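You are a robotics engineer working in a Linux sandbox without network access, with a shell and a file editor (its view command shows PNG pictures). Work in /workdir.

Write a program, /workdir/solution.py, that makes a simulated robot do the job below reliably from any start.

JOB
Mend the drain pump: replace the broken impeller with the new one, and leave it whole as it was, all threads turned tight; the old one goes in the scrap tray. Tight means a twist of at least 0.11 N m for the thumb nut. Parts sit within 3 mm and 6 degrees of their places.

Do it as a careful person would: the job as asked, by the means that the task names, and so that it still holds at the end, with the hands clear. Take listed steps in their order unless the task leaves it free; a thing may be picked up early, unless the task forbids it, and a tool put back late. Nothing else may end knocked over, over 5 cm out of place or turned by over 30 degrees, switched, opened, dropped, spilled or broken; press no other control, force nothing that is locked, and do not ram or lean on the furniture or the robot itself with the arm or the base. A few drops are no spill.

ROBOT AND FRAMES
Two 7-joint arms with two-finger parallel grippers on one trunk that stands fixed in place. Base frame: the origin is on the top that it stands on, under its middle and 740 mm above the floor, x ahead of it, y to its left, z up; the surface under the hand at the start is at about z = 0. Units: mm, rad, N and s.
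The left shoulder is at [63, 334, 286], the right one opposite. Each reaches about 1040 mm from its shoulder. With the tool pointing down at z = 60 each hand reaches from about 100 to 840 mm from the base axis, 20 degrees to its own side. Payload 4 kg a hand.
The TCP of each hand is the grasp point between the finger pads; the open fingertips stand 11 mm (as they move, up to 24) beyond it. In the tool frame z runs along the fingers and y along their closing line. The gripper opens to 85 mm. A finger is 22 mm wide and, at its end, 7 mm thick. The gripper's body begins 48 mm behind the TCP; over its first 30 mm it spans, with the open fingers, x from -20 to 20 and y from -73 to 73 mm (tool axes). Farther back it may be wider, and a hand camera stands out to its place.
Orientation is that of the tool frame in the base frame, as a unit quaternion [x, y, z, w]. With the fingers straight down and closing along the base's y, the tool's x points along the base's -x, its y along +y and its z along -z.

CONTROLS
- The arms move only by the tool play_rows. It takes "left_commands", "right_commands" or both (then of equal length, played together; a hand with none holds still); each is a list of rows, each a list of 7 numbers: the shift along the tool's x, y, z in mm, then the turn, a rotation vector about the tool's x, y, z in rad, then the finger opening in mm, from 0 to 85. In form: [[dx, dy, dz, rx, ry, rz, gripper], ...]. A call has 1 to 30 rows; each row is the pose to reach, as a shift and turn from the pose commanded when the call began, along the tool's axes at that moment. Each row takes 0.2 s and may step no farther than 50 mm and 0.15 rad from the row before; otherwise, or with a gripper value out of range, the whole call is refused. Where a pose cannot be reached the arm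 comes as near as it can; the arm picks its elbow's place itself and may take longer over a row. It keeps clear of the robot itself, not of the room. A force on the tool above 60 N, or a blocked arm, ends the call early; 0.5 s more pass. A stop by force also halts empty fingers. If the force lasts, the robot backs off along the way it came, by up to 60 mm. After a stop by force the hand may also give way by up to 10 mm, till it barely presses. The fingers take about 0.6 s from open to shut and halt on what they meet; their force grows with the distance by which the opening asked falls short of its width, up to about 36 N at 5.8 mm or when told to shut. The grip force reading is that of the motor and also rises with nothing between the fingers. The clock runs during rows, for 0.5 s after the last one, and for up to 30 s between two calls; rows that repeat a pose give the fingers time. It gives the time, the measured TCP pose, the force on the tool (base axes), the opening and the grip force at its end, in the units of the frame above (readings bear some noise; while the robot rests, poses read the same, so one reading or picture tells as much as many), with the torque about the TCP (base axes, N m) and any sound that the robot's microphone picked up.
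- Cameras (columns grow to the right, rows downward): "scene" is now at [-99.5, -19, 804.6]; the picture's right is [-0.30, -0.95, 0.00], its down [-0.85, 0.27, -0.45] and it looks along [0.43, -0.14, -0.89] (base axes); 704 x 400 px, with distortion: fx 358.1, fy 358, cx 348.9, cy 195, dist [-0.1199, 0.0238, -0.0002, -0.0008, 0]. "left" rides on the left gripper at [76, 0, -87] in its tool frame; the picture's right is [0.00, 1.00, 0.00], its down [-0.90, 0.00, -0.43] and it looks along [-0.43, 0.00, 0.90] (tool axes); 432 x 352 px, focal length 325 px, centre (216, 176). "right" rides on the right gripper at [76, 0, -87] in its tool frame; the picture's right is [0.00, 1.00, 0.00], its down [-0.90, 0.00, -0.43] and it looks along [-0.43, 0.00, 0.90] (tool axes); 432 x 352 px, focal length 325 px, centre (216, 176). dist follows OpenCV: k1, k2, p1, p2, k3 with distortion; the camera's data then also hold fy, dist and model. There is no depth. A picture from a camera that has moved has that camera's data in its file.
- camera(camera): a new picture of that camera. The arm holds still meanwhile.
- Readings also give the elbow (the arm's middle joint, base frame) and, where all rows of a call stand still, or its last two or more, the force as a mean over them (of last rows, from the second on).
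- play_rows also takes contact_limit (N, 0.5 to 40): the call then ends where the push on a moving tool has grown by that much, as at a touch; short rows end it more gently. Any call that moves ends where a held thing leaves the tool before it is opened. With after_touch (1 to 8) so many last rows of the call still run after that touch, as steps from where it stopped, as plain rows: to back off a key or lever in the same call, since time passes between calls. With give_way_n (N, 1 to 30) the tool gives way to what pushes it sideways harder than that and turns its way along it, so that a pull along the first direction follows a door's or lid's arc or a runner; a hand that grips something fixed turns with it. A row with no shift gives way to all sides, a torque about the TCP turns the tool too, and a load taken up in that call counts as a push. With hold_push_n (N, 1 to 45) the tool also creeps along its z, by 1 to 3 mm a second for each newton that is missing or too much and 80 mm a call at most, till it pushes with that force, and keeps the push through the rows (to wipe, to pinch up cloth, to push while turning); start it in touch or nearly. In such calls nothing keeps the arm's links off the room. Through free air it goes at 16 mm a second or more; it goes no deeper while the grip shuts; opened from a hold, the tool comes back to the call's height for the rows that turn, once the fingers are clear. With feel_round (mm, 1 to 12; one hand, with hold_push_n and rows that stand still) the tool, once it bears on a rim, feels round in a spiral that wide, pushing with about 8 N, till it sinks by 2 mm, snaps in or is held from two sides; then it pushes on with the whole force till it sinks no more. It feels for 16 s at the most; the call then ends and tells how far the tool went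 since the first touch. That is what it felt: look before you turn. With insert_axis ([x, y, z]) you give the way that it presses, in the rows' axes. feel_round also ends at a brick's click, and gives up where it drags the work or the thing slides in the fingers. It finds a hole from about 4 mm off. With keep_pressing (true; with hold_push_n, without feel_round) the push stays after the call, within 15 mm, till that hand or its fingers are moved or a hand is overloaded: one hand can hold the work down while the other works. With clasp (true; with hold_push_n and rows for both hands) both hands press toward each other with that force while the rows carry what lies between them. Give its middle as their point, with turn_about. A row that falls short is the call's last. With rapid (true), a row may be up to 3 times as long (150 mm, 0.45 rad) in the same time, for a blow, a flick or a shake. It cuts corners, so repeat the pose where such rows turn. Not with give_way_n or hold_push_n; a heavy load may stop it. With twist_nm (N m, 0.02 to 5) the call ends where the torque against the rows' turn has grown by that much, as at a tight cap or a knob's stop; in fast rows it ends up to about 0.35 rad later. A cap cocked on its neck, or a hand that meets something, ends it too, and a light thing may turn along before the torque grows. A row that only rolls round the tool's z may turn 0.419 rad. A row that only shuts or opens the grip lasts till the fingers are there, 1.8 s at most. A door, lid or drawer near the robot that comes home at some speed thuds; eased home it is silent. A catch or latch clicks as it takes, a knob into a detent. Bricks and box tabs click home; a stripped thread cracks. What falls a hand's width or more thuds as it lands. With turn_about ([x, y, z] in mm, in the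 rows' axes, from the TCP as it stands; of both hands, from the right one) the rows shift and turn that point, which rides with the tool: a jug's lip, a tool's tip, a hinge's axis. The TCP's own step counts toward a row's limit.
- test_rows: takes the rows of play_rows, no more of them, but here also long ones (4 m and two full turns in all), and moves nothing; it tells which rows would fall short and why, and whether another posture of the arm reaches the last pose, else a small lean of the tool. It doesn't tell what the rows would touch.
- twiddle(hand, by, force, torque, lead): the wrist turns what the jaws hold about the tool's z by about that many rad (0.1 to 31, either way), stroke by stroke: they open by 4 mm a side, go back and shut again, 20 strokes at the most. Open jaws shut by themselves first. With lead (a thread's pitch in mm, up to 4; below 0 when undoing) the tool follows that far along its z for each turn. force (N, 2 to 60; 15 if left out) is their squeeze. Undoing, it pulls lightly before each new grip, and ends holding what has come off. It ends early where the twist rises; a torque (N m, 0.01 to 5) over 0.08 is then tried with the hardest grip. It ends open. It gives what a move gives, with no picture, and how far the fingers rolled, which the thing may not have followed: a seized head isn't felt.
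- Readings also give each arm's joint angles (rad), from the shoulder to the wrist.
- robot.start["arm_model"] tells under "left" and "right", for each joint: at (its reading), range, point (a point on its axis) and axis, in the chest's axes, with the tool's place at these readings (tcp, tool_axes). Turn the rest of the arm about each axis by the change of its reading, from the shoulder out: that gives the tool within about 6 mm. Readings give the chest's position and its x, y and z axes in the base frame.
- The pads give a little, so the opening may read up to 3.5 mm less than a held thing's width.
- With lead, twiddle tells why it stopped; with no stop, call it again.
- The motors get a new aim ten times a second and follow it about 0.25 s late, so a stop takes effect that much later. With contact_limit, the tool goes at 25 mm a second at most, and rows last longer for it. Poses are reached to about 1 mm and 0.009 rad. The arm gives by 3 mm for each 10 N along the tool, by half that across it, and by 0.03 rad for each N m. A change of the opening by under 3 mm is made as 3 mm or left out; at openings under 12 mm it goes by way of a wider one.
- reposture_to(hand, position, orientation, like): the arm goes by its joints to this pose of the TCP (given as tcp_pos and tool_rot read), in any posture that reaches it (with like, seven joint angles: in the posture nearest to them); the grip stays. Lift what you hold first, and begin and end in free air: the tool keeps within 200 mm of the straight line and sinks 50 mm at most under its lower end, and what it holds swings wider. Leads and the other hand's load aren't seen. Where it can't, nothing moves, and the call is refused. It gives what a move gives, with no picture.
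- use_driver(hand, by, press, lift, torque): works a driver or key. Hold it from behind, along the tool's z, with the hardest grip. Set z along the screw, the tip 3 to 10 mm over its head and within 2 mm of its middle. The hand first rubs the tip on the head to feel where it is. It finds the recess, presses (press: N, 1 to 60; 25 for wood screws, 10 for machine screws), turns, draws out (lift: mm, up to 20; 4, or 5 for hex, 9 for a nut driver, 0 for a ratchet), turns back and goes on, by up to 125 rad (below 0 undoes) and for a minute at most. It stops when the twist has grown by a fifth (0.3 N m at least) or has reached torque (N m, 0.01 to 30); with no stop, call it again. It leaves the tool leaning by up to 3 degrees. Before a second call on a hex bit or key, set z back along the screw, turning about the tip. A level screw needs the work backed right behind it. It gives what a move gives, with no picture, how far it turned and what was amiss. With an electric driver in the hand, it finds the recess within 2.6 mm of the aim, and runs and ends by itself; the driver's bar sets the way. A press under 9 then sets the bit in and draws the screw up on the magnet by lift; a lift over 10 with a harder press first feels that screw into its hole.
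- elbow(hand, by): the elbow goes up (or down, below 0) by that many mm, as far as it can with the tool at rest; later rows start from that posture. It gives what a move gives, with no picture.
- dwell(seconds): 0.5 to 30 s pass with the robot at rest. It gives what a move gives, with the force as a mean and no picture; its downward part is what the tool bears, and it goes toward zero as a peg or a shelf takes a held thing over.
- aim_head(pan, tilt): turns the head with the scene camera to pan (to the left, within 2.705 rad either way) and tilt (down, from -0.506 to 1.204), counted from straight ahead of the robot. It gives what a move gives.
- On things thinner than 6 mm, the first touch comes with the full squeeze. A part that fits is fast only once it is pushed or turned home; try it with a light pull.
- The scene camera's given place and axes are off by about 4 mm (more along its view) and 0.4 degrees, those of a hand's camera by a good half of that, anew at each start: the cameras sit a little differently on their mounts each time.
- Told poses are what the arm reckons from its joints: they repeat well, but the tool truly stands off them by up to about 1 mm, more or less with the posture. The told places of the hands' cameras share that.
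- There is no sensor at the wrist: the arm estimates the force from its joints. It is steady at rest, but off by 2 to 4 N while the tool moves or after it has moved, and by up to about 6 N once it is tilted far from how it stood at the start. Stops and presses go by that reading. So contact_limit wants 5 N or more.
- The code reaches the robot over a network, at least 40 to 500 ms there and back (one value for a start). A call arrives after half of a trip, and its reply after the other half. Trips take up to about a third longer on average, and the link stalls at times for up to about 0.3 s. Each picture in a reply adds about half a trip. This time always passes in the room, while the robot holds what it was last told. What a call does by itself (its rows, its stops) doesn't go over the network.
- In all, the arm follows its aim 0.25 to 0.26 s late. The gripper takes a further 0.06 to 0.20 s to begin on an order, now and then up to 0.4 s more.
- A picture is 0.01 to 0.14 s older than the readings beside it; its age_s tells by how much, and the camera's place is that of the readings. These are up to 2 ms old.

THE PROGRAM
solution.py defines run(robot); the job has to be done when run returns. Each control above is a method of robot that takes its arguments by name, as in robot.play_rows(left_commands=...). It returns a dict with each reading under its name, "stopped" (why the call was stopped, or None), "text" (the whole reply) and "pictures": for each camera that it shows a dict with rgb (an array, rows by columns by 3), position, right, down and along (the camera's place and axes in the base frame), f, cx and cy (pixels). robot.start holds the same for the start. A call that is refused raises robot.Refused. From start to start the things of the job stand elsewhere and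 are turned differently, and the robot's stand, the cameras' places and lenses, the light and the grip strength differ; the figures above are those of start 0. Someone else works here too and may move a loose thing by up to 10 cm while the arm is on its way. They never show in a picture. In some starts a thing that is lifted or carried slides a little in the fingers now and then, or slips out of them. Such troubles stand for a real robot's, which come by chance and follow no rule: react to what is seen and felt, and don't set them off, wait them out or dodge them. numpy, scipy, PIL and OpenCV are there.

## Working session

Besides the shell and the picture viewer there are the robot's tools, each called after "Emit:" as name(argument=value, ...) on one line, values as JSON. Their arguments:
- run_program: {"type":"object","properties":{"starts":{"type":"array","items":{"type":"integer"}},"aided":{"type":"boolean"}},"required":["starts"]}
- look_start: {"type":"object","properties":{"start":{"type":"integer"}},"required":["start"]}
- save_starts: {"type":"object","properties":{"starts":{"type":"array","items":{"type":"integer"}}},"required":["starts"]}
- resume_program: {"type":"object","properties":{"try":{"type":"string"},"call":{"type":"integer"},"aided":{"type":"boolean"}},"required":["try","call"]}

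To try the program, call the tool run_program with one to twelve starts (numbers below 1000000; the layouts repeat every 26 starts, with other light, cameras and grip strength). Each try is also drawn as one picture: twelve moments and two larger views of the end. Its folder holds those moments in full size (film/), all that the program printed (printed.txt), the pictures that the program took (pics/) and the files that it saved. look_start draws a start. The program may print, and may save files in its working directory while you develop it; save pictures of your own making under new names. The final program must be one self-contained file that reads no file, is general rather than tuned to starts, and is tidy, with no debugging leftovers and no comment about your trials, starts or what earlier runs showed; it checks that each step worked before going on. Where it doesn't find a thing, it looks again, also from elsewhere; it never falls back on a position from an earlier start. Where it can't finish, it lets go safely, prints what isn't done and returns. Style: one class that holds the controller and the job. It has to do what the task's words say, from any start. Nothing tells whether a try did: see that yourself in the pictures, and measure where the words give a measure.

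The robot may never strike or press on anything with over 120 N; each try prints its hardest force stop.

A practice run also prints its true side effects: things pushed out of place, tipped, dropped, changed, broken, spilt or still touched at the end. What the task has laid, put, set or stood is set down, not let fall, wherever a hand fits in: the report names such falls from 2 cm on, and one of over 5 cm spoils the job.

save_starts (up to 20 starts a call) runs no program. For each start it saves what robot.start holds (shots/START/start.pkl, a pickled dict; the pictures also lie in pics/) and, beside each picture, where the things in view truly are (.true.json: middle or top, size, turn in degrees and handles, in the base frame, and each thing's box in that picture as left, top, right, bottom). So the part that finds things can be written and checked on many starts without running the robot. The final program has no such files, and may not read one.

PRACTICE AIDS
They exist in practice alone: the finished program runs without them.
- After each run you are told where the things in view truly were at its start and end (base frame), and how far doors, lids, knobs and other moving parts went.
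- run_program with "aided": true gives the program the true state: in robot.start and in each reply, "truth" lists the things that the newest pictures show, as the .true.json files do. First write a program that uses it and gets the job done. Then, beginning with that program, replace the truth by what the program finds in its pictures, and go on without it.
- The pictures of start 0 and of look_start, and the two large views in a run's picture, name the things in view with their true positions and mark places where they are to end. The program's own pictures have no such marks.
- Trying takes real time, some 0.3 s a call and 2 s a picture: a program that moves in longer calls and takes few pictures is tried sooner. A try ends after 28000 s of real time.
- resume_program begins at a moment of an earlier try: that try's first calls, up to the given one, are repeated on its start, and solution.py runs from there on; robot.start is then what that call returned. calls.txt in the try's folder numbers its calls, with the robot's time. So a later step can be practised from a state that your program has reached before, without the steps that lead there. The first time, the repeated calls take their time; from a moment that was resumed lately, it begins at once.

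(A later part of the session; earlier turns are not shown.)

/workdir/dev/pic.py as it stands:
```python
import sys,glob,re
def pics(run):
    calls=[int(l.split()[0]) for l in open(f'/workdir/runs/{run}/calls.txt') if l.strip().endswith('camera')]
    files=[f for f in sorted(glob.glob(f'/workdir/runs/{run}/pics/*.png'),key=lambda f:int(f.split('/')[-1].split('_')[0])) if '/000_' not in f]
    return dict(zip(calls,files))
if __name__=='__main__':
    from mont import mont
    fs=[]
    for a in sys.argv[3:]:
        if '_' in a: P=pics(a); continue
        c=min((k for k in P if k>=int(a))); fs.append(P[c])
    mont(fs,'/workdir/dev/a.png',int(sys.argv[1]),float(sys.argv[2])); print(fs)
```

Emit:
run_program(starts=[1040,1069,1099,1129,1157,1174,1202,1238,1268,1298,1309,1344], aided=false)

```text
start 1040: the program ran to its end; ended at 1087 s after 654 calls; force stops 0; side effects: none; picture: runs/032_start1040/film.png
truly, at the start (base frame, mm): new impeller middle [271.0, -99.0, 11.0], turned -113.0 degrees; pump chamber middle [160.0, -200.0, 76.0], turned -90.0 degrees; inlet cover middle [174.0, -200.0, 108.0], turned -90.0 degrees; thumb nut middle [210.0, -200.0, 104.0], turned -90.0 degrees; thumb nut middle [139.0, -155.0, 104.0], turned -90.0 degrees; thumb nut middle [139.0, -245.0, 104.0], turned -90.0 degrees; scrap tray top [183.0, 92.0, 4.0], turned -98.0 degrees; leaflet middle [461.0, -259.0, 133.0], turned -94.0 degrees
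truly, at the end (base frame, mm): pump chamber middle [163.0, -178.0, 76.0], turned -90.0 degrees; inlet cover middle [178.0, -178.0, 108.0], turned -90.0 degrees; thumb nut middle [300.0, -190.0, 8.0], turned 38.0 degrees; thumb nut middle [194.0, -41.0, 8.0], turned 27.0 degrees; thumb nut middle [257.0, -294.0, 11.0], turned 114.0 degrees; broken impeller middle [185.0, 91.0, 15.0], turned -69.0 degrees; scrap tray top [183.0, 92.0, 4.0], turned -98.0 degrees; pump motor middle [163.0, -178.0, 55.0], turned -90.0 degrees; leaflet middle [461.0, -259.0, 133.0], turned -94.0 degrees; scrap tray middle [183.0, 92.0, 13.0], turned -98.0 degrees
The thumb nut 3 slipped from the fingers.
Stopped: the thumb nut 3 did not get to the pump. Not done: fitting the thumb nut 3; fitting the thumb nut 2; fitting the thumb nut 1; tightening the thumb nuts; moving the pump back to its place.

start 1069: the program ran to its end; ended at 1338 s after 501 calls; force stops 0; side effects: none; picture: runs/032_start1069/film.png
truly, at the start (base frame, mm): new impeller middle [6.0, -242.0, 11.0], turned 15.0 degrees; pump chamber middle [160.0, -100.0, 76.0], turned -90.0 degrees; inlet cover middle [174.0, -100.0, 108.0], turned -90.0 degrees; thumb nut middle [210.0, -100.0, 104.0], turned -90.0 degrees; thumb nut middle [139.0, -55.0, 104.0], turned -90.0 degrees; thumb nut middle [139.0, -145.0, 104.0], turned -90.0 degrees; scrap tray top [5.0, 134.0, 4.0], turned -67.0 degrees; leaflet middle [415.0, -221.0, 133.0], turned -102.0 degrees
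truly, at the end (base frame, mm): new impeller middle [164.0, -100.0, 74.0], turned 30.0 degrees; pump chamber middle [163.0, -99.0, 76.0], turned -90.0 degrees; inlet cover middle [178.0, -100.0, 108.0], turned -90.0 degrees; thumb nut middle [214.0, -99.0, 104.0], turned 20.0 degrees; thumb nut middle [143.0, -54.0, 104.0], turned 19.0 degrees; thumb nut middle [143.0, -145.0, 104.0], turned -4.0 degrees; broken impeller middle [2.0, 132.0, 15.0], turned 158.0 degrees; scrap tray top [5.0, 134.0, 4.0], turned -67.0 degrees; pump motor middle [164.0, -100.0, 55.0], turned -90.0 degrees; leaflet middle [415.0, -221.0, 133.0], turned -102.0 degrees; scrap tray middle [5.0, 134.0, 13.0], turned -67.0 degrees
The thumb nut 3 slipped from the fingers.
The pump is mended.

start 1099: the program ran to its end; ended at 1373 s after 456 calls; force stops 0; side effects: none; picture: runs/032_start1099/film.png
truly, at the start (base frame, mm): new impeller middle [22.0, 151.0, 11.0], turned -27.0 degrees; pump chamber middle [160.0, 0.0, 76.0], turned -90.0 degrees; inlet cover middle [174.0, 0.0, 108.0], turned -90.0 degrees; thumb nut middle [210.0, 0.0, 104.0], turned -90.0 degrees; thumb nut middle [139.0, 45.0, 104.0], turned -90.0 degrees; thumb nut middle [139.0, -45.0, 104.0], turned -90.0 degrees; scrap tray top [124.0, 174.0, 4.0], turned -84.0 degrees; leaflet middle [502.0, 66.0, 133.0], turned -90.0 degrees; pump motor middle [160.0, 0.0, 55.0], turned -90.0 degrees; scrap tray middle [124.0, 174.0, 13.0], turned -84.0 degrees
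truly, at the end (base frame, mm): new impeller middle [161.0, -1.0, 74.0], turned 30.0 degrees; pump chamber middle [161.0, -1.0, 76.0], turned -90.0 degrees; inlet cover middle [176.0, -1.0, 108.0], turned -90.0 degrees; thumb nut middle [211.0, -1.0, 104.0], turned 45.0 degrees; thumb nut middle [140.0, 44.0, 104.0], turned 36.0 degrees; thumb nut middle [140.0, -46.0, 104.0], turned -38.0 degrees; broken impeller middle [125.0, 174.0, 15.0], turned -39.0 degrees; scrap tray top [124.0, 174.0, 4.0], turned -84.0 degrees; pump motor middle [161.0, -1.0, 55.0], turned -90.0 degrees; scrap tray middle [124.0, 174.0, 13.0], turned -84.0 degrees; leaflet middle [502.0, 66.0, 133.0], turned -90.0 degrees
The pump is mended.

start 1129: the program ran to its end; ended at 1333 s after 529 calls; force stops 0; side effects: none; picture: runs/032_start1129/film.png
truly, at the start (base frame, mm): new impeller middle [-1.0, 209.0, 11.0], turned 62.0 degrees; pump chamber middle [113.0, 170.0, 76.0], turned -135.0 degrees; inlet cover middle [123.0, 159.0, 108.0], turned -135.0 degrees; thumb nut middle [149.0, 134.0, 104.0], turned -135.0 degrees; thumb nut middle [130.0, 217.0, 104.0], turned -135.0 degrees; thumb nut middle [66.0, 153.0, 104.0], turned -135.0 degrees; scrap tray top [298.0, 389.0, 4.0], turned -107.0 degrees; leaflet middle [369.0, 75.0, 133.0], turned -147.0 degrees; scrap tray middle [298.0, 389.0, 13.0], turned -107.0 degrees; pump motor middle [113.0, 170.0, 55.0], turned -135.0 degrees
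truly, at the end (base frame, mm): new impeller middle [113.0, 171.0, 74.0], turned 45.0 degrees; pump chamber middle [113.0, 172.0, 76.0], turned -135.0 degrees; inlet cover middle [123.0, 161.0, 108.0], turned -136.0 degrees; thumb nut middle [148.0, 136.0, 104.0], turned -18.0 degrees; thumb nut middle [131.0, 218.0, 104.0], turned -98.0 degrees; thumb nut middle [66.0, 155.0, 104.0], turned -111.0 degrees; pump motor middle [113.0, 172.0, 55.0], turned -135.0 degrees; leaflet middle [369.0, 75.0, 133.0], turned -147.0 degrees; scrap tray middle [298.0, 389.0, 13.0], turned -107.0 degrees
The pump is mended.

start 1157: the program ran to its end; ended at 1301 s after 531 calls; force stops 0; side effects: none; picture: runs/032_start1157/film.png
truly, at the start (base frame, mm): new impeller middle [104.0, 168.0, 11.0], turned -165.0 degrees; pump chamber middle [90.0, -150.0, 76.0], turned 90.0 degrees; inlet cover middle [76.0, -150.0, 108.0], turned 90.0 degrees; thumb nut middle [40.0, -150.0, 104.0], turned 90.0 degrees; thumb nut middle [111.0, -195.0, 104.0], turned 90.0 degrees; thumb nut middle [111.0, -105.0, 104.0], turned 90.0 degrees; scrap tray top [239.0, -333.0, 4.0], turned 122.0 degrees; scrap tray middle [239.0, -333.0, 13.0], turned 122.0 degrees
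truly, at the end (base frame, mm): new impeller middle [89.0, -152.0, 74.0], turned -149.0 degrees; pump chamber middle [90.0, -152.0, 76.0], turned 91.0 degrees; inlet cover middle [75.0, -151.0, 108.0], turned 90.0 degrees; thumb nut middle [40.0, -152.0, 104.0], turned -127.0 degrees; thumb nut middle [111.0, -197.0, 104.0], turned -172.0 degrees; thumb nut middle [110.0, -106.0, 104.0], turned 143.0 degrees; broken impeller middle [238.0, -334.0, 15.0], turned 152.0 degrees; pump motor middle [90.0, -152.0, 55.0], turned 91.0 degrees; leaflet middle [-191.0, -190.0, 133.0], turned 84.0 degrees; scrap tray middle [239.0, -333.0, 13.0], turned 122.0 degrees
The pump is mended.

start 1174: the simulator could not run this start; take another

start 1202: the program ran to its end; ended at 1465 s after 593 calls; force stops 0; side effects: none; picture: runs/032_start1202/film.png
truly, at the start (base frame, mm): new impeller middle [237.0, -364.0, 11.0], turned 176.0 degrees; pump chamber middle [184.0, -241.0, 76.0], turned -45.0 degrees; inlet cover middle [194.0, -230.0, 108.0], turned -45.0 degrees; thumb nut middle [219.0, -205.0, 104.0], turned -45.0 degrees; thumb nut middle [137.0, -223.0, 104.0], turned -45.0 degrees; thumb nut middle [201.0, -287.0, 104.0], turned -45.0 degrees; scrap tray top [58.0, -126.0, 4.0], turned 138.0 degrees; leaflet middle [433.0, -79.0, 133.0], turned -47.0 degrees
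truly, at the end (base frame, mm): new impeller middle [184.0, -240.0, 74.0], turned -165.0 degrees; pump chamber middle [184.0, -241.0, 76.0], turned -45.0 degrees; inlet cover middle [194.0, -231.0, 108.0], turned -45.0 degrees; thumb nut middle [219.0, -205.0, 104.0], turned 58.0 degrees; thumb nut middle [137.0, -223.0, 104.0], turned 39.0 degrees; thumb nut middle [201.0, -287.0, 104.0], turned 28.0 degrees; broken impeller middle [58.0, -126.0, 15.0], turned -71.0 degrees; scrap tray top [58.0, -126.0, 4.0], turned 138.0 degrees; pump motor middle [184.0, -240.0, 55.0], turned -45.0 degrees; scrap tray middle [58.0, -126.0, 13.0], turned 138.0 degrees; leaflet middle [433.0, -79.0, 133.0], turned -47.0 degrees
The pump chamber slipped from the fingers.
The pump chamber slipped from the fingers.
The pump is mended.

start 1238: the program ran to its end; ended at 1339 s after 519 calls; force stops 0; side effects: none; picture: runs/032_start1238/film.png
truly, at the start (base frame, mm): new impeller middle [42.0, -148.0, 11.0], turned -130.0 degrees; pump chamber middle [160.0, -100.0, 76.0], turned -90.0 degrees; inlet cover middle [174.0, -100.0, 108.0], turned -90.0 degrees; thumb nut middle [210.0, -100.0, 104.0], turned -90.0 degrees; thumb nut middle [139.0, -55.0, 104.0], turned -90.0 degrees; thumb nut middle [139.0, -145.0, 104.0], turned -90.0 degrees; scrap tray top [105.0, 185.0, 4.0], turned -69.0 degrees; leaflet middle [381.0, -217.0, 133.0], turned -80.0 degrees; pump motor middle [160.0, -100.0, 55.0], turned -90.0 degrees
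truly, at the end (base frame, mm): new impeller middle [161.0, -101.0, 74.0], turned -151.0 degrees; pump chamber middle [161.0, -102.0, 76.0], turned -90.0 degrees; inlet cover middle [176.0, -102.0, 108.0], turned -91.0 degrees; thumb nut middle [212.0, -101.0, 104.0], turned 3.0 degrees; thumb nut middle [141.0, -56.0, 104.0], turned 12.0 degrees; thumb nut middle [140.0, -146.0, 104.0], turned -29.0 degrees; broken impeller middle [107.0, 183.0, 15.0], turned -38.0 degrees; scrap tray top [105.0, 185.0, 4.0], turned -69.0 degrees; pump motor middle [162.0, -101.0, 55.0], turned -90.0 degrees; leaflet middle [381.0, -217.0, 133.0], turned -80.0 degrees; scrap tray middle [105.0, 185.0, 13.0], turned -69.0 degrees
The pump is mended.

start 1268: the program ran to its end; ended at 1246 s after 494 calls; force stops 0; side effects: none; picture: runs/032_start1268/film.png
truly, at the start (base frame, mm): new impeller middle [243.0, 328.0, 11.0], turned 114.0 degrees; pump chamber middle [90.0, 150.0, 76.0], turned 90.0 degrees; inlet cover middle [76.0, 150.0, 108.0], turned 90.0 degrees; thumb nut middle [40.0, 150.0, 104.0], turned 90.0 degrees; thumb nut middle [111.0, 105.0, 104.0], turned 90.0 degrees; thumb nut middle [111.0, 195.0, 104.0], turned 90.0 degrees; scrap tray top [172.0, -115.0, 4.0], turned 120.0 degrees; scrap tray middle [172.0, -115.0, 13.0], turned 120.0 degrees; pump motor middle [90.0, 150.0, 55.0], turned 90.0 degrees
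truly, at the end (base frame, mm): new impeller middle [90.0, 151.0, 74.0], turned 150.0 degrees; pump chamber middle [90.0, 151.0, 76.0], turned 89.0 degrees; inlet cover middle [75.0, 151.0, 108.0], turned 89.0 degrees; thumb nut middle [40.0, 152.0, 104.0], turned 155.0 degrees; thumb nut middle [110.0, 105.0, 104.0], turned -97.0 degrees; thumb nut middle [111.0, 196.0, 104.0], turned -158.0 degrees; broken impeller middle [170.0, -116.0, 15.0], turned 60.0 degrees; scrap tray top [172.0, -115.0, 4.0], turned 120.0 degrees; pump motor middle [90.0, 151.0, 55.0], turned 89.0 degrees; leaflet middle [-184.0, 186.0, 133.0], turned 82.0 degrees; scrap tray middle [172.0, -115.0, 13.0], turned 120.0 degrees
The pump is mended.

start 1298: the program ran to its end; ended at 1296 s after 501 calls; force stops 0; side effects: none; picture: runs/032_start1298/film.png
truly, at the start (base frame, mm): new impeller middle [97.0, 150.0, 11.0], turned 132.0 degrees; pump chamber middle [184.0, 241.0, 76.0], turned -135.0 degrees; inlet cover middle [194.0, 230.0, 108.0], turned -135.0 degrees; thumb nut middle [219.0, 205.0, 104.0], turned -135.0 degrees; thumb nut middle [201.0, 287.0, 104.0], turned -135.0 degrees; thumb nut middle [137.0, 223.0, 104.0], turned -135.0 degrees; scrap tray top [348.0, 440.0, 4.0], turned -134.0 degrees; leaflet middle [412.0, 79.0, 133.0], turned -130.0 degrees; scrap tray middle [348.0, 440.0, 13.0], turned -134.0 degrees; pump motor middle [184.0, 240.0, 55.0], turned -135.0 degrees
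truly, at the end (base frame, mm): pump chamber middle [184.0, 242.0, 76.0], turned -135.0 degrees; inlet cover middle [195.0, 231.0, 108.0], turned -136.0 degrees; thumb nut middle [220.0, 206.0, 104.0], turned 4.0 degrees; thumb nut middle [202.0, 288.0, 104.0], turned -29.0 degrees; thumb nut middle [138.0, 224.0, 104.0], turned -43.0 degrees; scrap tray top [348.0, 439.0, 4.0], turned -134.0 degrees; pump motor middle [185.0, 241.0, 55.0], turned -135.0 degrees; scrap tray middle [348.0, 439.0, 13.0], turned -134.0 degrees; leaflet middle [412.0, 79.0, 133.0], turned -130.0 degrees
The pump is mended.

start 1309: the program ran to its end; ended at 1360 s after 554 calls; force stops 0; side effects: none; picture: runs/032_start1309/film.png
truly, at the start (base frame, mm): new impeller middle [163.0, -325.0, 11.0], turned 68.0 degrees; pump chamber middle [160.0, -200.0, 76.0], turned -90.0 degrees; inlet cover middle [175.0, -200.0, 108.0], turned -90.0 degrees; thumb nut middle [210.0, -200.0, 104.0], turned -90.0 degrees; thumb nut middle [139.0, -155.0, 104.0], turned -90.0 degrees; thumb nut middle [139.0, -245.0, 104.0], turned -90.0 degrees; scrap tray top [181.0, 13.0, 4.0], turned -63.0 degrees; leaflet middle [363.0, -311.0, 133.0], turned -89.0 degrees; scrap tray middle [181.0, 13.0, 13.0], turned -63.0 degrees
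truly, at the end (base frame, mm): new impeller middle [161.0, -198.0, 75.0], turned 90.0 degrees; pump chamber middle [161.0, -198.0, 76.0], turned -90.0 degrees; inlet cover middle [176.0, -199.0, 108.0], turned -90.0 degrees; thumb nut middle [211.0, -198.0, 104.0], turned 31.0 degrees; thumb nut middle [140.0, -153.0, 104.0], turned 2.0 degrees; thumb nut middle [140.0, -243.0, 104.0], turned -80.0 degrees; broken impeller middle [181.0, 13.0, 15.0], turned -33.0 degrees; scrap tray top [181.0, 13.0, 4.0], turned -63.0 degrees; pump motor middle [161.0, -198.0, 55.0], turned -90.0 degrees; leaflet middle [363.0, -311.0, 133.0], turned -89.0 degrees; scrap tray middle [181.0, 13.0, 13.0], turned -63.0 degrees
The pump is mended.

start 1344: the program ran to its end; ended at 1361 s after 564 calls; force stops 0; side effects: none; picture: runs/032_start1344/film.png
truly, at the start (base frame, mm): new impeller middle [33.0, 238.0, 11.0], turned 147.0 degrees; pump chamber middle [184.0, 241.0, 76.0], turned -135.0 degrees; inlet cover middle [194.0, 230.0, 108.0], turned -135.0 degrees; thumb nut middle [219.0, 205.0, 104.0], turned -135.0 degrees; thumb nut middle [201.0, 287.0, 104.0], turned -135.0 degrees; thumb nut middle [137.0, 223.0, 104.0], turned -135.0 degrees; leaflet middle [456.0, 148.0, 133.0], turned -123.0 degrees; scrap tray middle [240.0, 509.0, 13.0], turned -100.0 degrees; pump motor middle [184.0, 240.0, 55.0], turned -135.0 degrees
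truly, at the end (base frame, mm): new impeller middle [185.0, 242.0, 74.0], turned -75.0 degrees; pump chamber middle [184.0, 243.0, 76.0], turned -135.0 degrees; inlet cover middle [194.0, 232.0, 108.0], turned -136.0 degrees; thumb nut middle [220.0, 207.0, 104.0], turned 2.0 degrees; thumb nut middle [202.0, 289.0, 104.0], turned -10.0 degrees; thumb nut middle [138.0, 225.0, 104.0], turned -14.0 degrees; broken impeller middle [242.0, 509.0, 15.0], turned -10.0 degrees; scrap tray top [240.0, 509.0, 4.0], turned -100.0 degrees; pump motor middle [185.0, 242.0, 55.0], turned -135.0 degrees; leaflet middle [456.0, 148.0, 133.0], turned -123.0 degrees; scrap tray middle [240.0, 509.0, 13.0], turned -100.0 degrees
The pump is mended.
```

```bash
cd /workdir; md5sum solution.py dev/solution_032.py; ls runs | grep 032; ls runs/032_start1040 runs/032_start1040/film; cat runs/032_start1040/printed.txt; tail -5 runs/032_start1040/calls.txt
```

```text
6d16d457e159e1969c543cb60c9e0187  solution.py
6d16d457e159e1969c543cb60c9e0187  dev/solution_032.py
032_start1040
032_start1069
032_start1099
032_start1129
032_start1157
032_start1202
032_start1238
032_start1268
032_start1298
032_start1309
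032_start1344
runs/032_start1040:
calls.txt
film
film.png
pics
printed.txt
solution.py

runs/032_start1040/film:
00_0s.png
01_96s.png
02_277s.png
03_675s.png
04_810s.png
05_900s.png
06_951s.png
07_987s.png
08_1003s.png
09_1039s.png
10_1075s.png
11_1087s.png
The thumb nut 3 slipped from the fingers.
Stopped: the thumb nut 3 did not get to the pump. Not done: fitting the thumb nut 3; fitting the thumb nut 2; fitting the thumb nut 1; tightening the thumb nuts; moving the pump back to its place.
650 1084.0 s aim_head
651 1084.6 s test_rows
652 1085.4 s play_rows
653 1085.5 s camera
654 1087.0 s play_rows
```

View /workdir/runs/032_start1040/film.png

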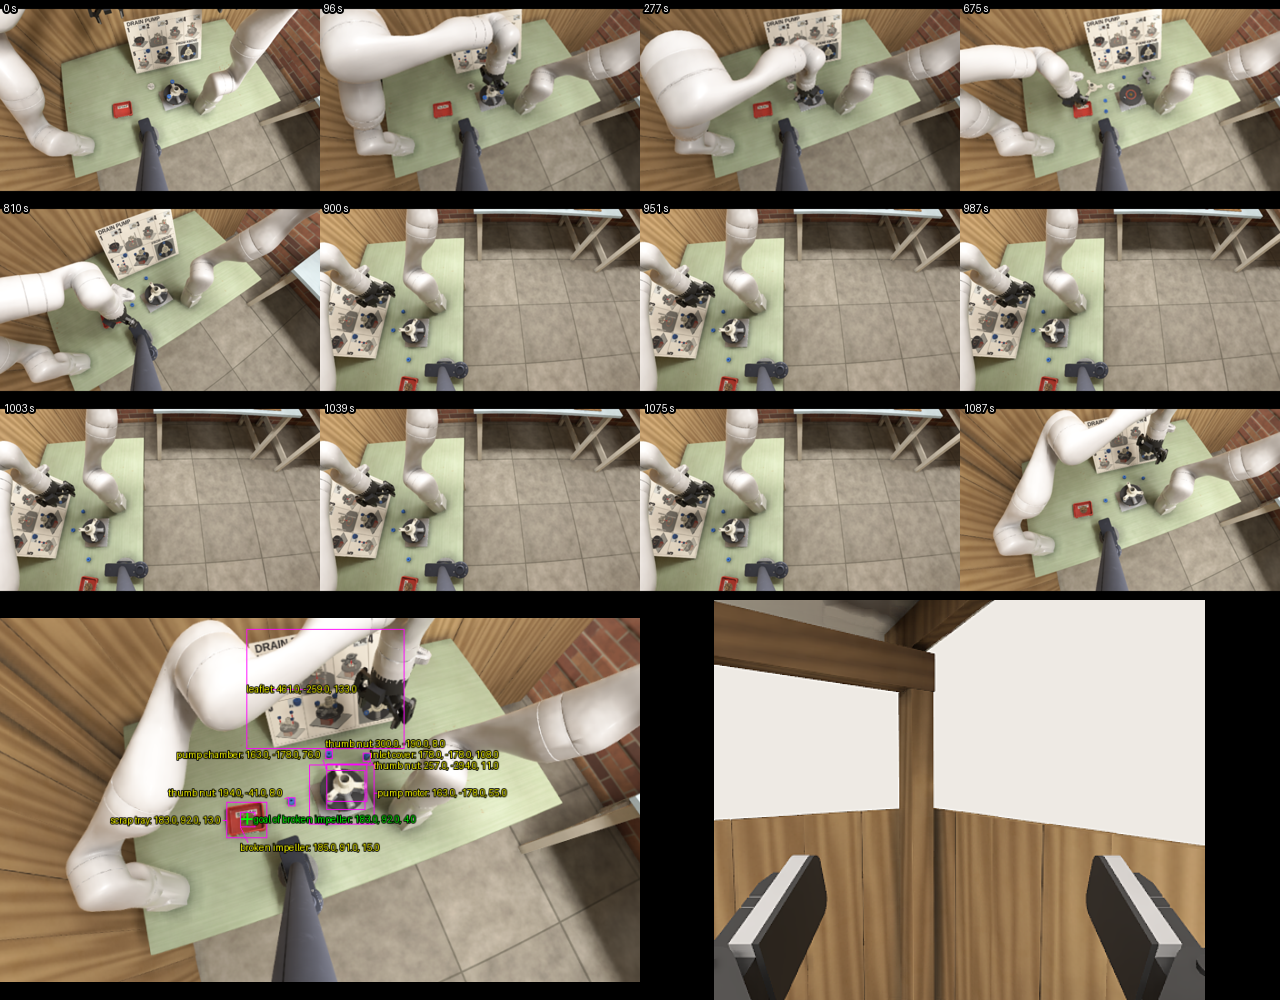

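```bash
cd /workdir; grep -n "" runs/032_start1040/calls.txt | sed -n '395,470p' | awk -F: '{printf "%s | ", $2} NR%5==0{print ""}'; ls runs/032_start1040/pics/*left.png | tail -32 | tr '\n' ' '
```

```text
395 861.4 s play_rows | 396 861.5 s camera | 397 865.3 s play_rows | 398 867.4 s play_rows | 399 867.8 s test_rows | 
400 870.8 s play_rows | 401 870.9 s camera | 402 871.4 s test_rows | 403 873.1 s play_rows | 404 873.2 s camera | 
405 875.3 s aim_head | 406 875.4 s camera | 407 877.3 s aim_head | 408 877.4 s camera | 409 879.3 s aim_head | 
410 879.4 s camera | 411 881.2 s aim_head | 412 881.4 s camera | 413 883.9 s aim_head | 414 884.5 s test_rows | 
415 885.3 s play_rows | 416 885.4 s camera | 417 885.8 s test_rows | 418 888.0 s play_rows | 419 888.1 s camera | 
420 888.5 s test_rows | 421 890.9 s play_rows | 422 891.0 s camera | 423 891.5 s test_rows | 424 893.1 s play_rows | 
425 893.1 s camera | 426 893.6 s test_rows | 427 895.6 s play_rows | 428 895.7 s camera | 429 896.2 s test_rows | 
430 898.0 s play_rows | 431 898.1 s camera | 432 900.3 s aim_head | 433 900.4 s camera | 434 902.2 s aim_head | 
435 902.3 s camera | 436 904.2 s aim_head | 437 904.3 s camera | 438 906.2 s aim_head | 439 906.3 s camera | 
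440 908.8 s aim_head | 441 909.4 s test_rows | 442 910.3 s play_rows | 443 910.4 s camera | 444 910.8 s test_rows | 
445 913.2 s play_rows | 446 913.3 s camera | 447 913.7 s test_rows | 448 915.7 s play_rows | 449 915.8 s camera | 
450 916.3 s test_rows | 451 917.4 s play_rows | 452 917.5 s camera | 453 918.1 s test_rows | 454 919.5 s play_rows | 
455 919.6 s camera | 456 920.2 s test_rows | 457 922.0 s play_rows | 458 922.1 s camera | 459 922.5 s test_rows | 
460 924.3 s play_rows | 461 924.4 s camera | 462 926.6 s aim_head | 463 926.7 s camera | 464 928.5 s aim_head | 
465 928.6 s camera | 466 930.5 s aim_head | 467 930.6 s camera | 468 932.5 s aim_head | 469 932.6 s camera | 
470 935.1 s aim_head | runs/032_start1040/pics/571_left.png runs/032_start1040/pics/574_left.png runs/032_start1040/pics/577_left.png runs/032_start1040/pics/580_left.png runs/032_start1040/pics/583_left.png runs/032_start1040/pics/595_left.png runs/032_start1040/pics/598_left.png runs/032_start1040/pics/601_left.png runs/032_start1040/pics/613_left.png runs/032_start1040/pics/616_left.png runs/032_start1040/pics/619_left.png runs/032_start1040/pics/622_left.png runs/032_start1040/pics/625_left.png runs/032_start1040/pics/628_left.png runs/032_start1040/pics/631_left.png runs/032_start1040/pics/634_left.png runs/032_start1040/pics/637_left.png runs/032_start1040/pics/640_left.png runs/032_start1040/pics/643_left.png runs/032_start1040/pics/655_left.png runs/032_start1040/pics/658_left.png runs/032_start1040/pics/661_left.png runs/032_start1040/pics/664_left.png runs/032_start1040/pics/667_left.png runs/032_start1040/pics/670_left.png runs/032_start1040/pics/673_left.png runs/032_start1040/pics/676_left.png runs/032_start1040/pics/679_left.png runs/032_start1040/pics/682_left.png runs/032_start1040/pics/685_left.png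 runs/032_start1040/pics/688_left.png runs/032_start1040/pics/700_left.png 
```

```bash
cd /workdir/dev; python pic.py 3 1.0 032_start1040 388 392 396 401 404 416 419 422 425
```

```text
['/workdir/runs/032_start1040/pics/435_left.png', '/workdir/runs/032_start1040/pics/443_left.png', '/workdir/runs/032_start1040/pics/443_left.png', '/workdir/runs/032_start1040/pics/448_left.png', '/workdir/runs/032_start1040/pics/451_left.png', '/workdir/runs/032_start1040/pics/463_left.png', '/workdir/runs/032_start1040/pics/466_left.png', '/workdir/runs/032_start1040/pics/469_left.png', '/workdir/runs/032_start1040/pics/472_left.png']
```

View /workdir/dev/a.png

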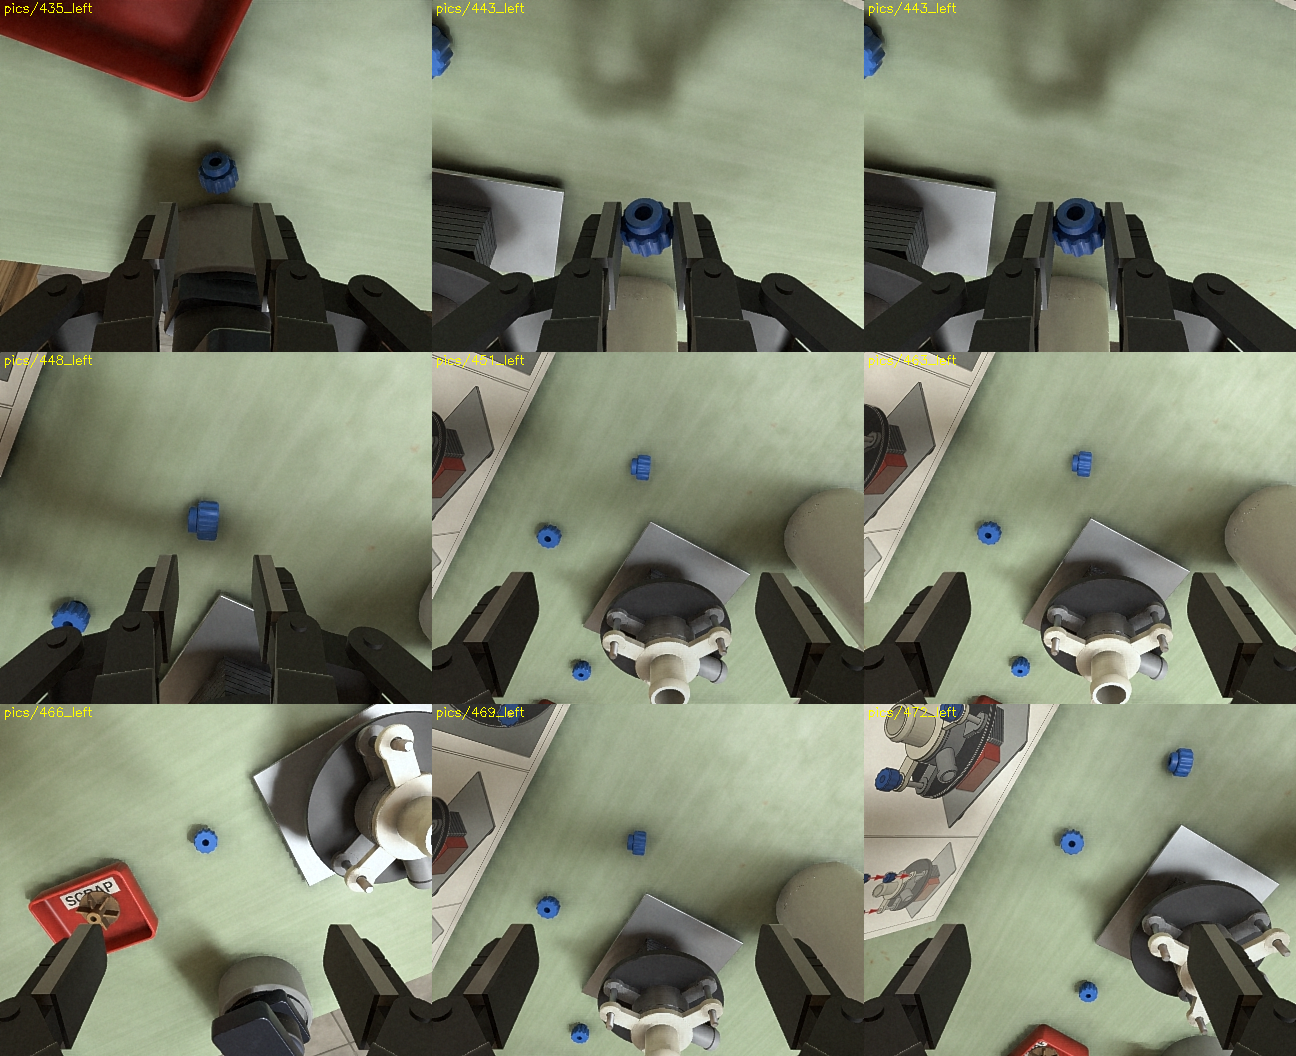

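View /workdir/runs/032_start1298/film.png

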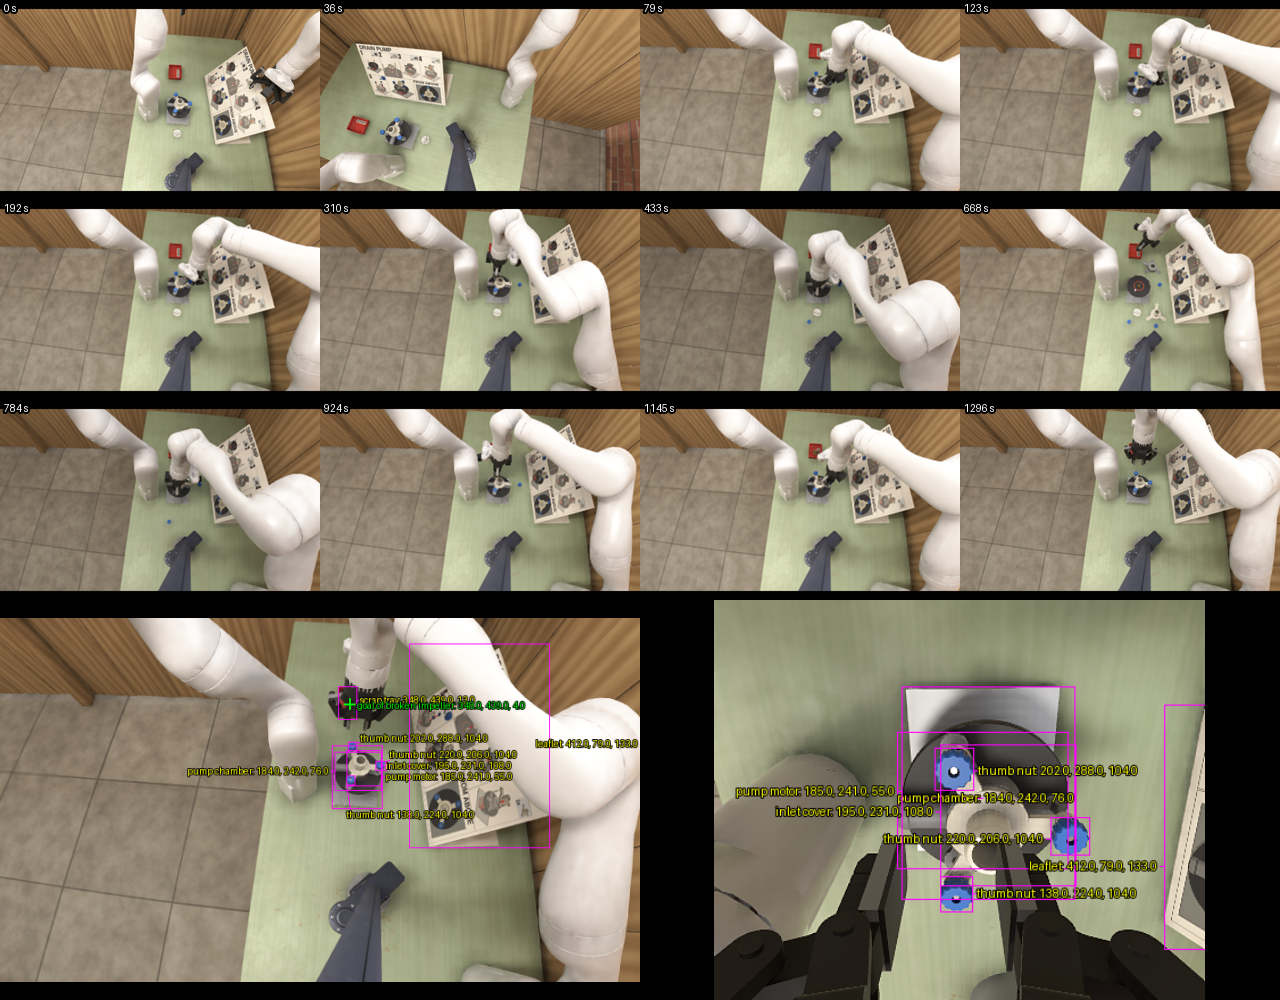

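View /workdir/runs/032_start1129/film.png

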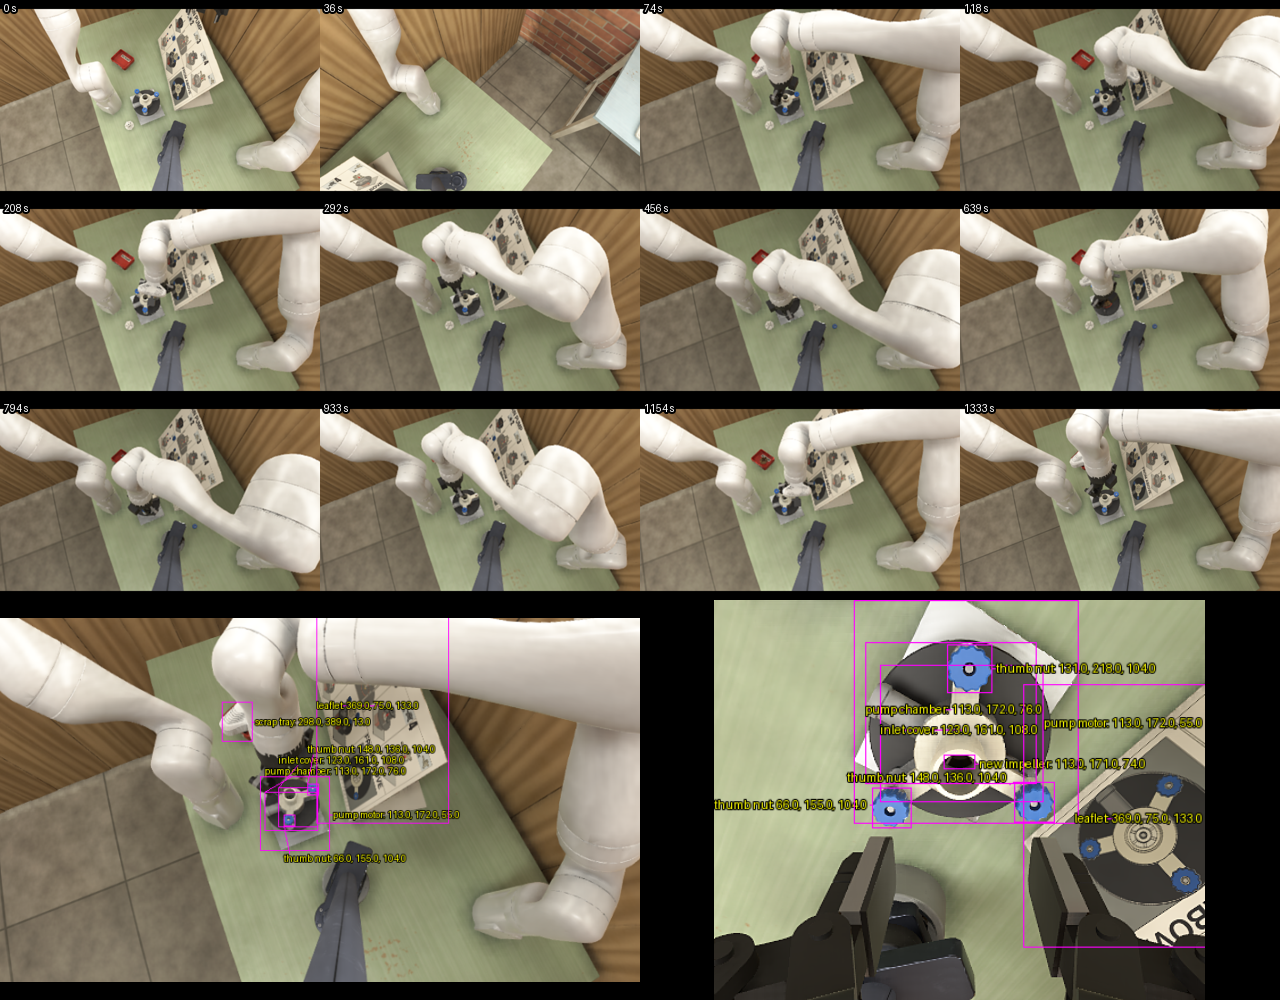

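```bash
cd /workdir; for f in runs/0[0-2]*_start*/printed.txt runs/032*/printed.txt; do n=$(grep -c slipped $f); [ $n -gt 0 ] && echo "$f: $(grep -E 'slipped|mended|Stopped' $f | cut -c1-70 | tr '\n' '|')"; done; cat dev/tail.py; ls dev
```

```text
runs/018_start1/printed.txt: The pump chamber slipped from the fingers.|The pump is mended.|
runs/020_start19/printed.txt: The new impeller slipped from the fingers.|The pump chamber slipped from the fingers.|The pump is mended.|
runs/020_start2/printed.txt: The pump chamber slipped from the fingers.|The pump is mended.|
runs/021_start11/printed.txt: The inlet cover slipped from the fingers.|The pump is mended.|
runs/021_start146/printed.txt: The pump chamber slipped from the fingers.|The pump is mended.|
runs/021_start176/printed.txt: The thumb nut 1 slipped from the fingers.|The pump is mended.|
runs/021_start18/printed.txt: The thumb nut 3 slipped from the fingers.|The new impeller slipped from the fingers.|The pump is mended.|
runs/021_start88/printed.txt: The new impeller slipped from the fingers.|The pump is mended.|
runs/032_start1040/printed.txt: The thumb nut 3 slipped from the fingers.|Stopped: the thumb nut 3 did not get to the pump. Not done: fitting th|
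runs/032_start1069/printed.txt: The thumb nut 3 slipped from the fingers.|The pump is mended.|
runs/032_start1202/printed.txt: The pump chamber slipped from the fingers.|The pump chamber slipped from the fingers.|The pump is mended.|


# ---------------------------------------------------------------- development logging
import time, traceback, pickle
np.set_printoptions(suppress=True, precision=1, linewidth=220, floatmode='fixed')
LOG = open('log.txt', 'w', buffering=1)
def say(*a): print(*a, file=LOG)
def pp(T): return 'None' if T is None else '(%.1f %.1f %.1f y%.1f t%.1f)' % (*T[:3, 3], np.degrees(yaw_of(T)), np.degrees(tilt_of(T)))
def short(x):
    if hasattr(x, 'name'): return x.name
    if isinstance(x, np.ndarray): return pp(x) if x.shape == (4, 4) else str(x.shape)
    if isinstance(x, Record): return 'view'
    if isinstance(x, (float, np.floating)): return '%.2f' % x
    if isinstance(x, (tuple, list)): return '[' + ','.join(map(short, x)) + ']'
    return str(x)
def tpose(o):
    a = np.radians(o['yaw'] + 90); c = np.array((o.get('centre') or o['top'])[:2], float)
    if o['name'] == 'inlet cover': c = c - 14.4 * np.array([np.cos(a), np.sin(a)])
    return upright((*c, o['foot_top_z'][0] if 'foot_top_z' in o else 0), a)
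class Spy:
    def __init__(s, r): s.r, s.start, s.Refused, s.n, s.t, s.truth, s.job, s.pics, s.t0 = r, r.start, r.Refused, 0, 0, None, None, 0, time.time()
    def __getattr__(s, name):
        def call(**kw):
            s.n += 1
            try: rep = getattr(s.r, name)(**kw)
            except Exception as e:
                say('      #%d %s REFUSED %s' % (s.n, name, e)); raise
            s.t = rep.get('time', s.t)
            if name == 'camera':
                s.truth = rep.get('truth'); s.pics += 1; say('      #%d camera %s' % (s.n, kw['camera']))
            elif name == 'test_rows':
                if 'fall short' in rep['text']: say('      #%d test' % s.n, rep['text'][:260].replace('\n', ' '))
            elif name != 'aim_head':
                h = kw.get('hand') or [k for k in kw if k.endswith('_commands')][0].split('_')[0]
                T = frame(rep[h + '_tcp_pos'], Rotation.from_quat(rep[h + '_tool_rot']).as_rotvec())
                extra = [l for l in rep['text'].split('\n') if l and not l.startswith(('left_', 'right_', 'time', 'chest', 'head', 'stopped')) and 'joints allow' not in l]
                rows = kw.get(h + '_commands')
                say('      #%d t%.0f %s %s' % (s.n, s.t, name[:4], h[0]), 'n%d' % len(rows) if rows else '', 'cl%s' % kw['contact_limit'] if 'contact_limit' in kw else '', pp(T),
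                    'F', np.array(rep[h + '_force']), 'Mz%.2f' % rep[h + '_moment'][2], 'w%.1f' % rep[h + '_gripper_width'], 'q3,7 %.1f %.1f' % (rep[h + '_joint angles'][2], rep[h + '_joint angles'][6]), 'E%d,%d,%d' % tuple(rep[h + '_elbow']) if h + '_elbow' in rep else '',
                    ('STOP ' + rep['stopped'][:90]) if rep['stopped'] else '', ' | '.join(extra)[:200])
            return rep
        return call
def run(robot):
    spy = Spy(robot); job = PumpRepair(spy); depth = [0]
    def true_of(part, P):
        key = part.name.rstrip(' 123')
        if part is job.pump: c = [tpose(o) for o in spy.truth or [] if 'pump' in o['name'] and 'chamber' not in o['name'] and ('centre' in o or 'top' in o)]
        else: c = [tpose(o) for o in spy.truth or [] if o['name'] == key and ('centre' in o or 'top' in o)]
        return 'true ' + pp(min(c, key=lambda T: apart(T, P))) if c and P is not None else ''
    def wrap(name, quiet=False):
        f = getattr(job, name)
        def g(*a, **k):
            if not quiet: say(' ' * depth[0] + '> %s %s  t%.0f real %.0f' % (name, ' '.join(map(short, a)), spy.t, time.time() - spy.t0))
            depth[0] += 1
            try: r = f(*a, **k)
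            finally: depth[0] -= 1
            if name == 'recognise': say('     rec', a[1].name, r, pp(a[1].pose), true_of(a[1], a[1].pose), ' '.join(scores))
            elif name == 'check_hold': say('     hold', job.held.name, pp(job.held.hold), 'at', pp(job.pose_of(job.held)), true_of(job.held, job.pose_of(job.held)), ' '.join(scores))
            elif name == 'match': scores.append('%.2f' % r[1])
            elif name == 'calibrate': say('     lens', job.lens[job.main][:3, 3], 1000 * rotvec(job.lens[job.main]), pp(job.pump.pose), 'tray', pp(job.tray.pose), 'new', pp(job.new.pose), 'leaf', pp(job.fixtures[-1][0]), len(job.fixtures))
            elif name == 'travel':
                if not r: say('     travel failed', pp(a[0]))
            elif r is not None: say('     %s =' % name, short(r), ' '.join(scores) if name == 'rise_of' else '')
            if name in ('recognise', 'check_hold', 'rise_of'): scores.clear()
            return r
        setattr(job, name, g)
    scores = []
    for n in 'get_ready calibrate find lay pick remove install discard spin wiggle tighten recover inspect put withdraw stow shift_pump make_room enter'.split(): wrap(n)
    for n in 'recognise check_hold match rise_of go_over travel free_rolls lower looks_bare reach_for take back_out lies_in_tray'.split(): wrap(n, True)
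    try: globals().get('experiment', PumpRepair.run)(job)
    except Exception: say(traceback.format_exc()); print('EXCEPTION', traceback.format_exc()[-400:])
    say('END t%.0f calls %d pics %d real %.0f' % (spy.t, spy.n, spy.pics, time.time() - spy.t0))
a.png
b.png
b239.png
b242.png
build.sh
col.py
dims.pkl
dims.py
drift.sh
e1.py
e10.py
e11.py
e12.py
e2.py
e3.py
e4.py
e5.py
e6.py
e7.py
e8.py
e9.py
elb.py
geo.py
holds.py
kin.py
lay.py
lg.sh
lib.py
m0.png
m1.png
m2.png
m21.txt
mk.sh
mk1.txt
mk2.txt
mk3.txt
mock.py
mock0.png
mock1.png
mock10.png
mock11.png
mock12.png
mock13.png
mock14.png
mock17.png
mock18.png
mock19.png
mock2.png
mock20.png
mock21.png
mock22.png
mock23.png
mock24.png
mock25.png
mock3.png
mock4.png
mock5.png
mock6.png
mock7.png
mock8.png
mont.py
pic.py
rp.py
rv.py
solution_032.py
src
src_018
src_020
src_021
src_022
src_032
t1.py
t10.py
t11.py
t12.py
t13.py
t14.py
t15.py
t16.py
t17.py
t18.py
t19.py
t2.py
t20.py
t3.py
t4.py
t5.py
t6.py
t7.py
t8.py
t9.py
tail.py
tv.py
vis.py
x1.py
x2.py
x3.py
x4.py
```

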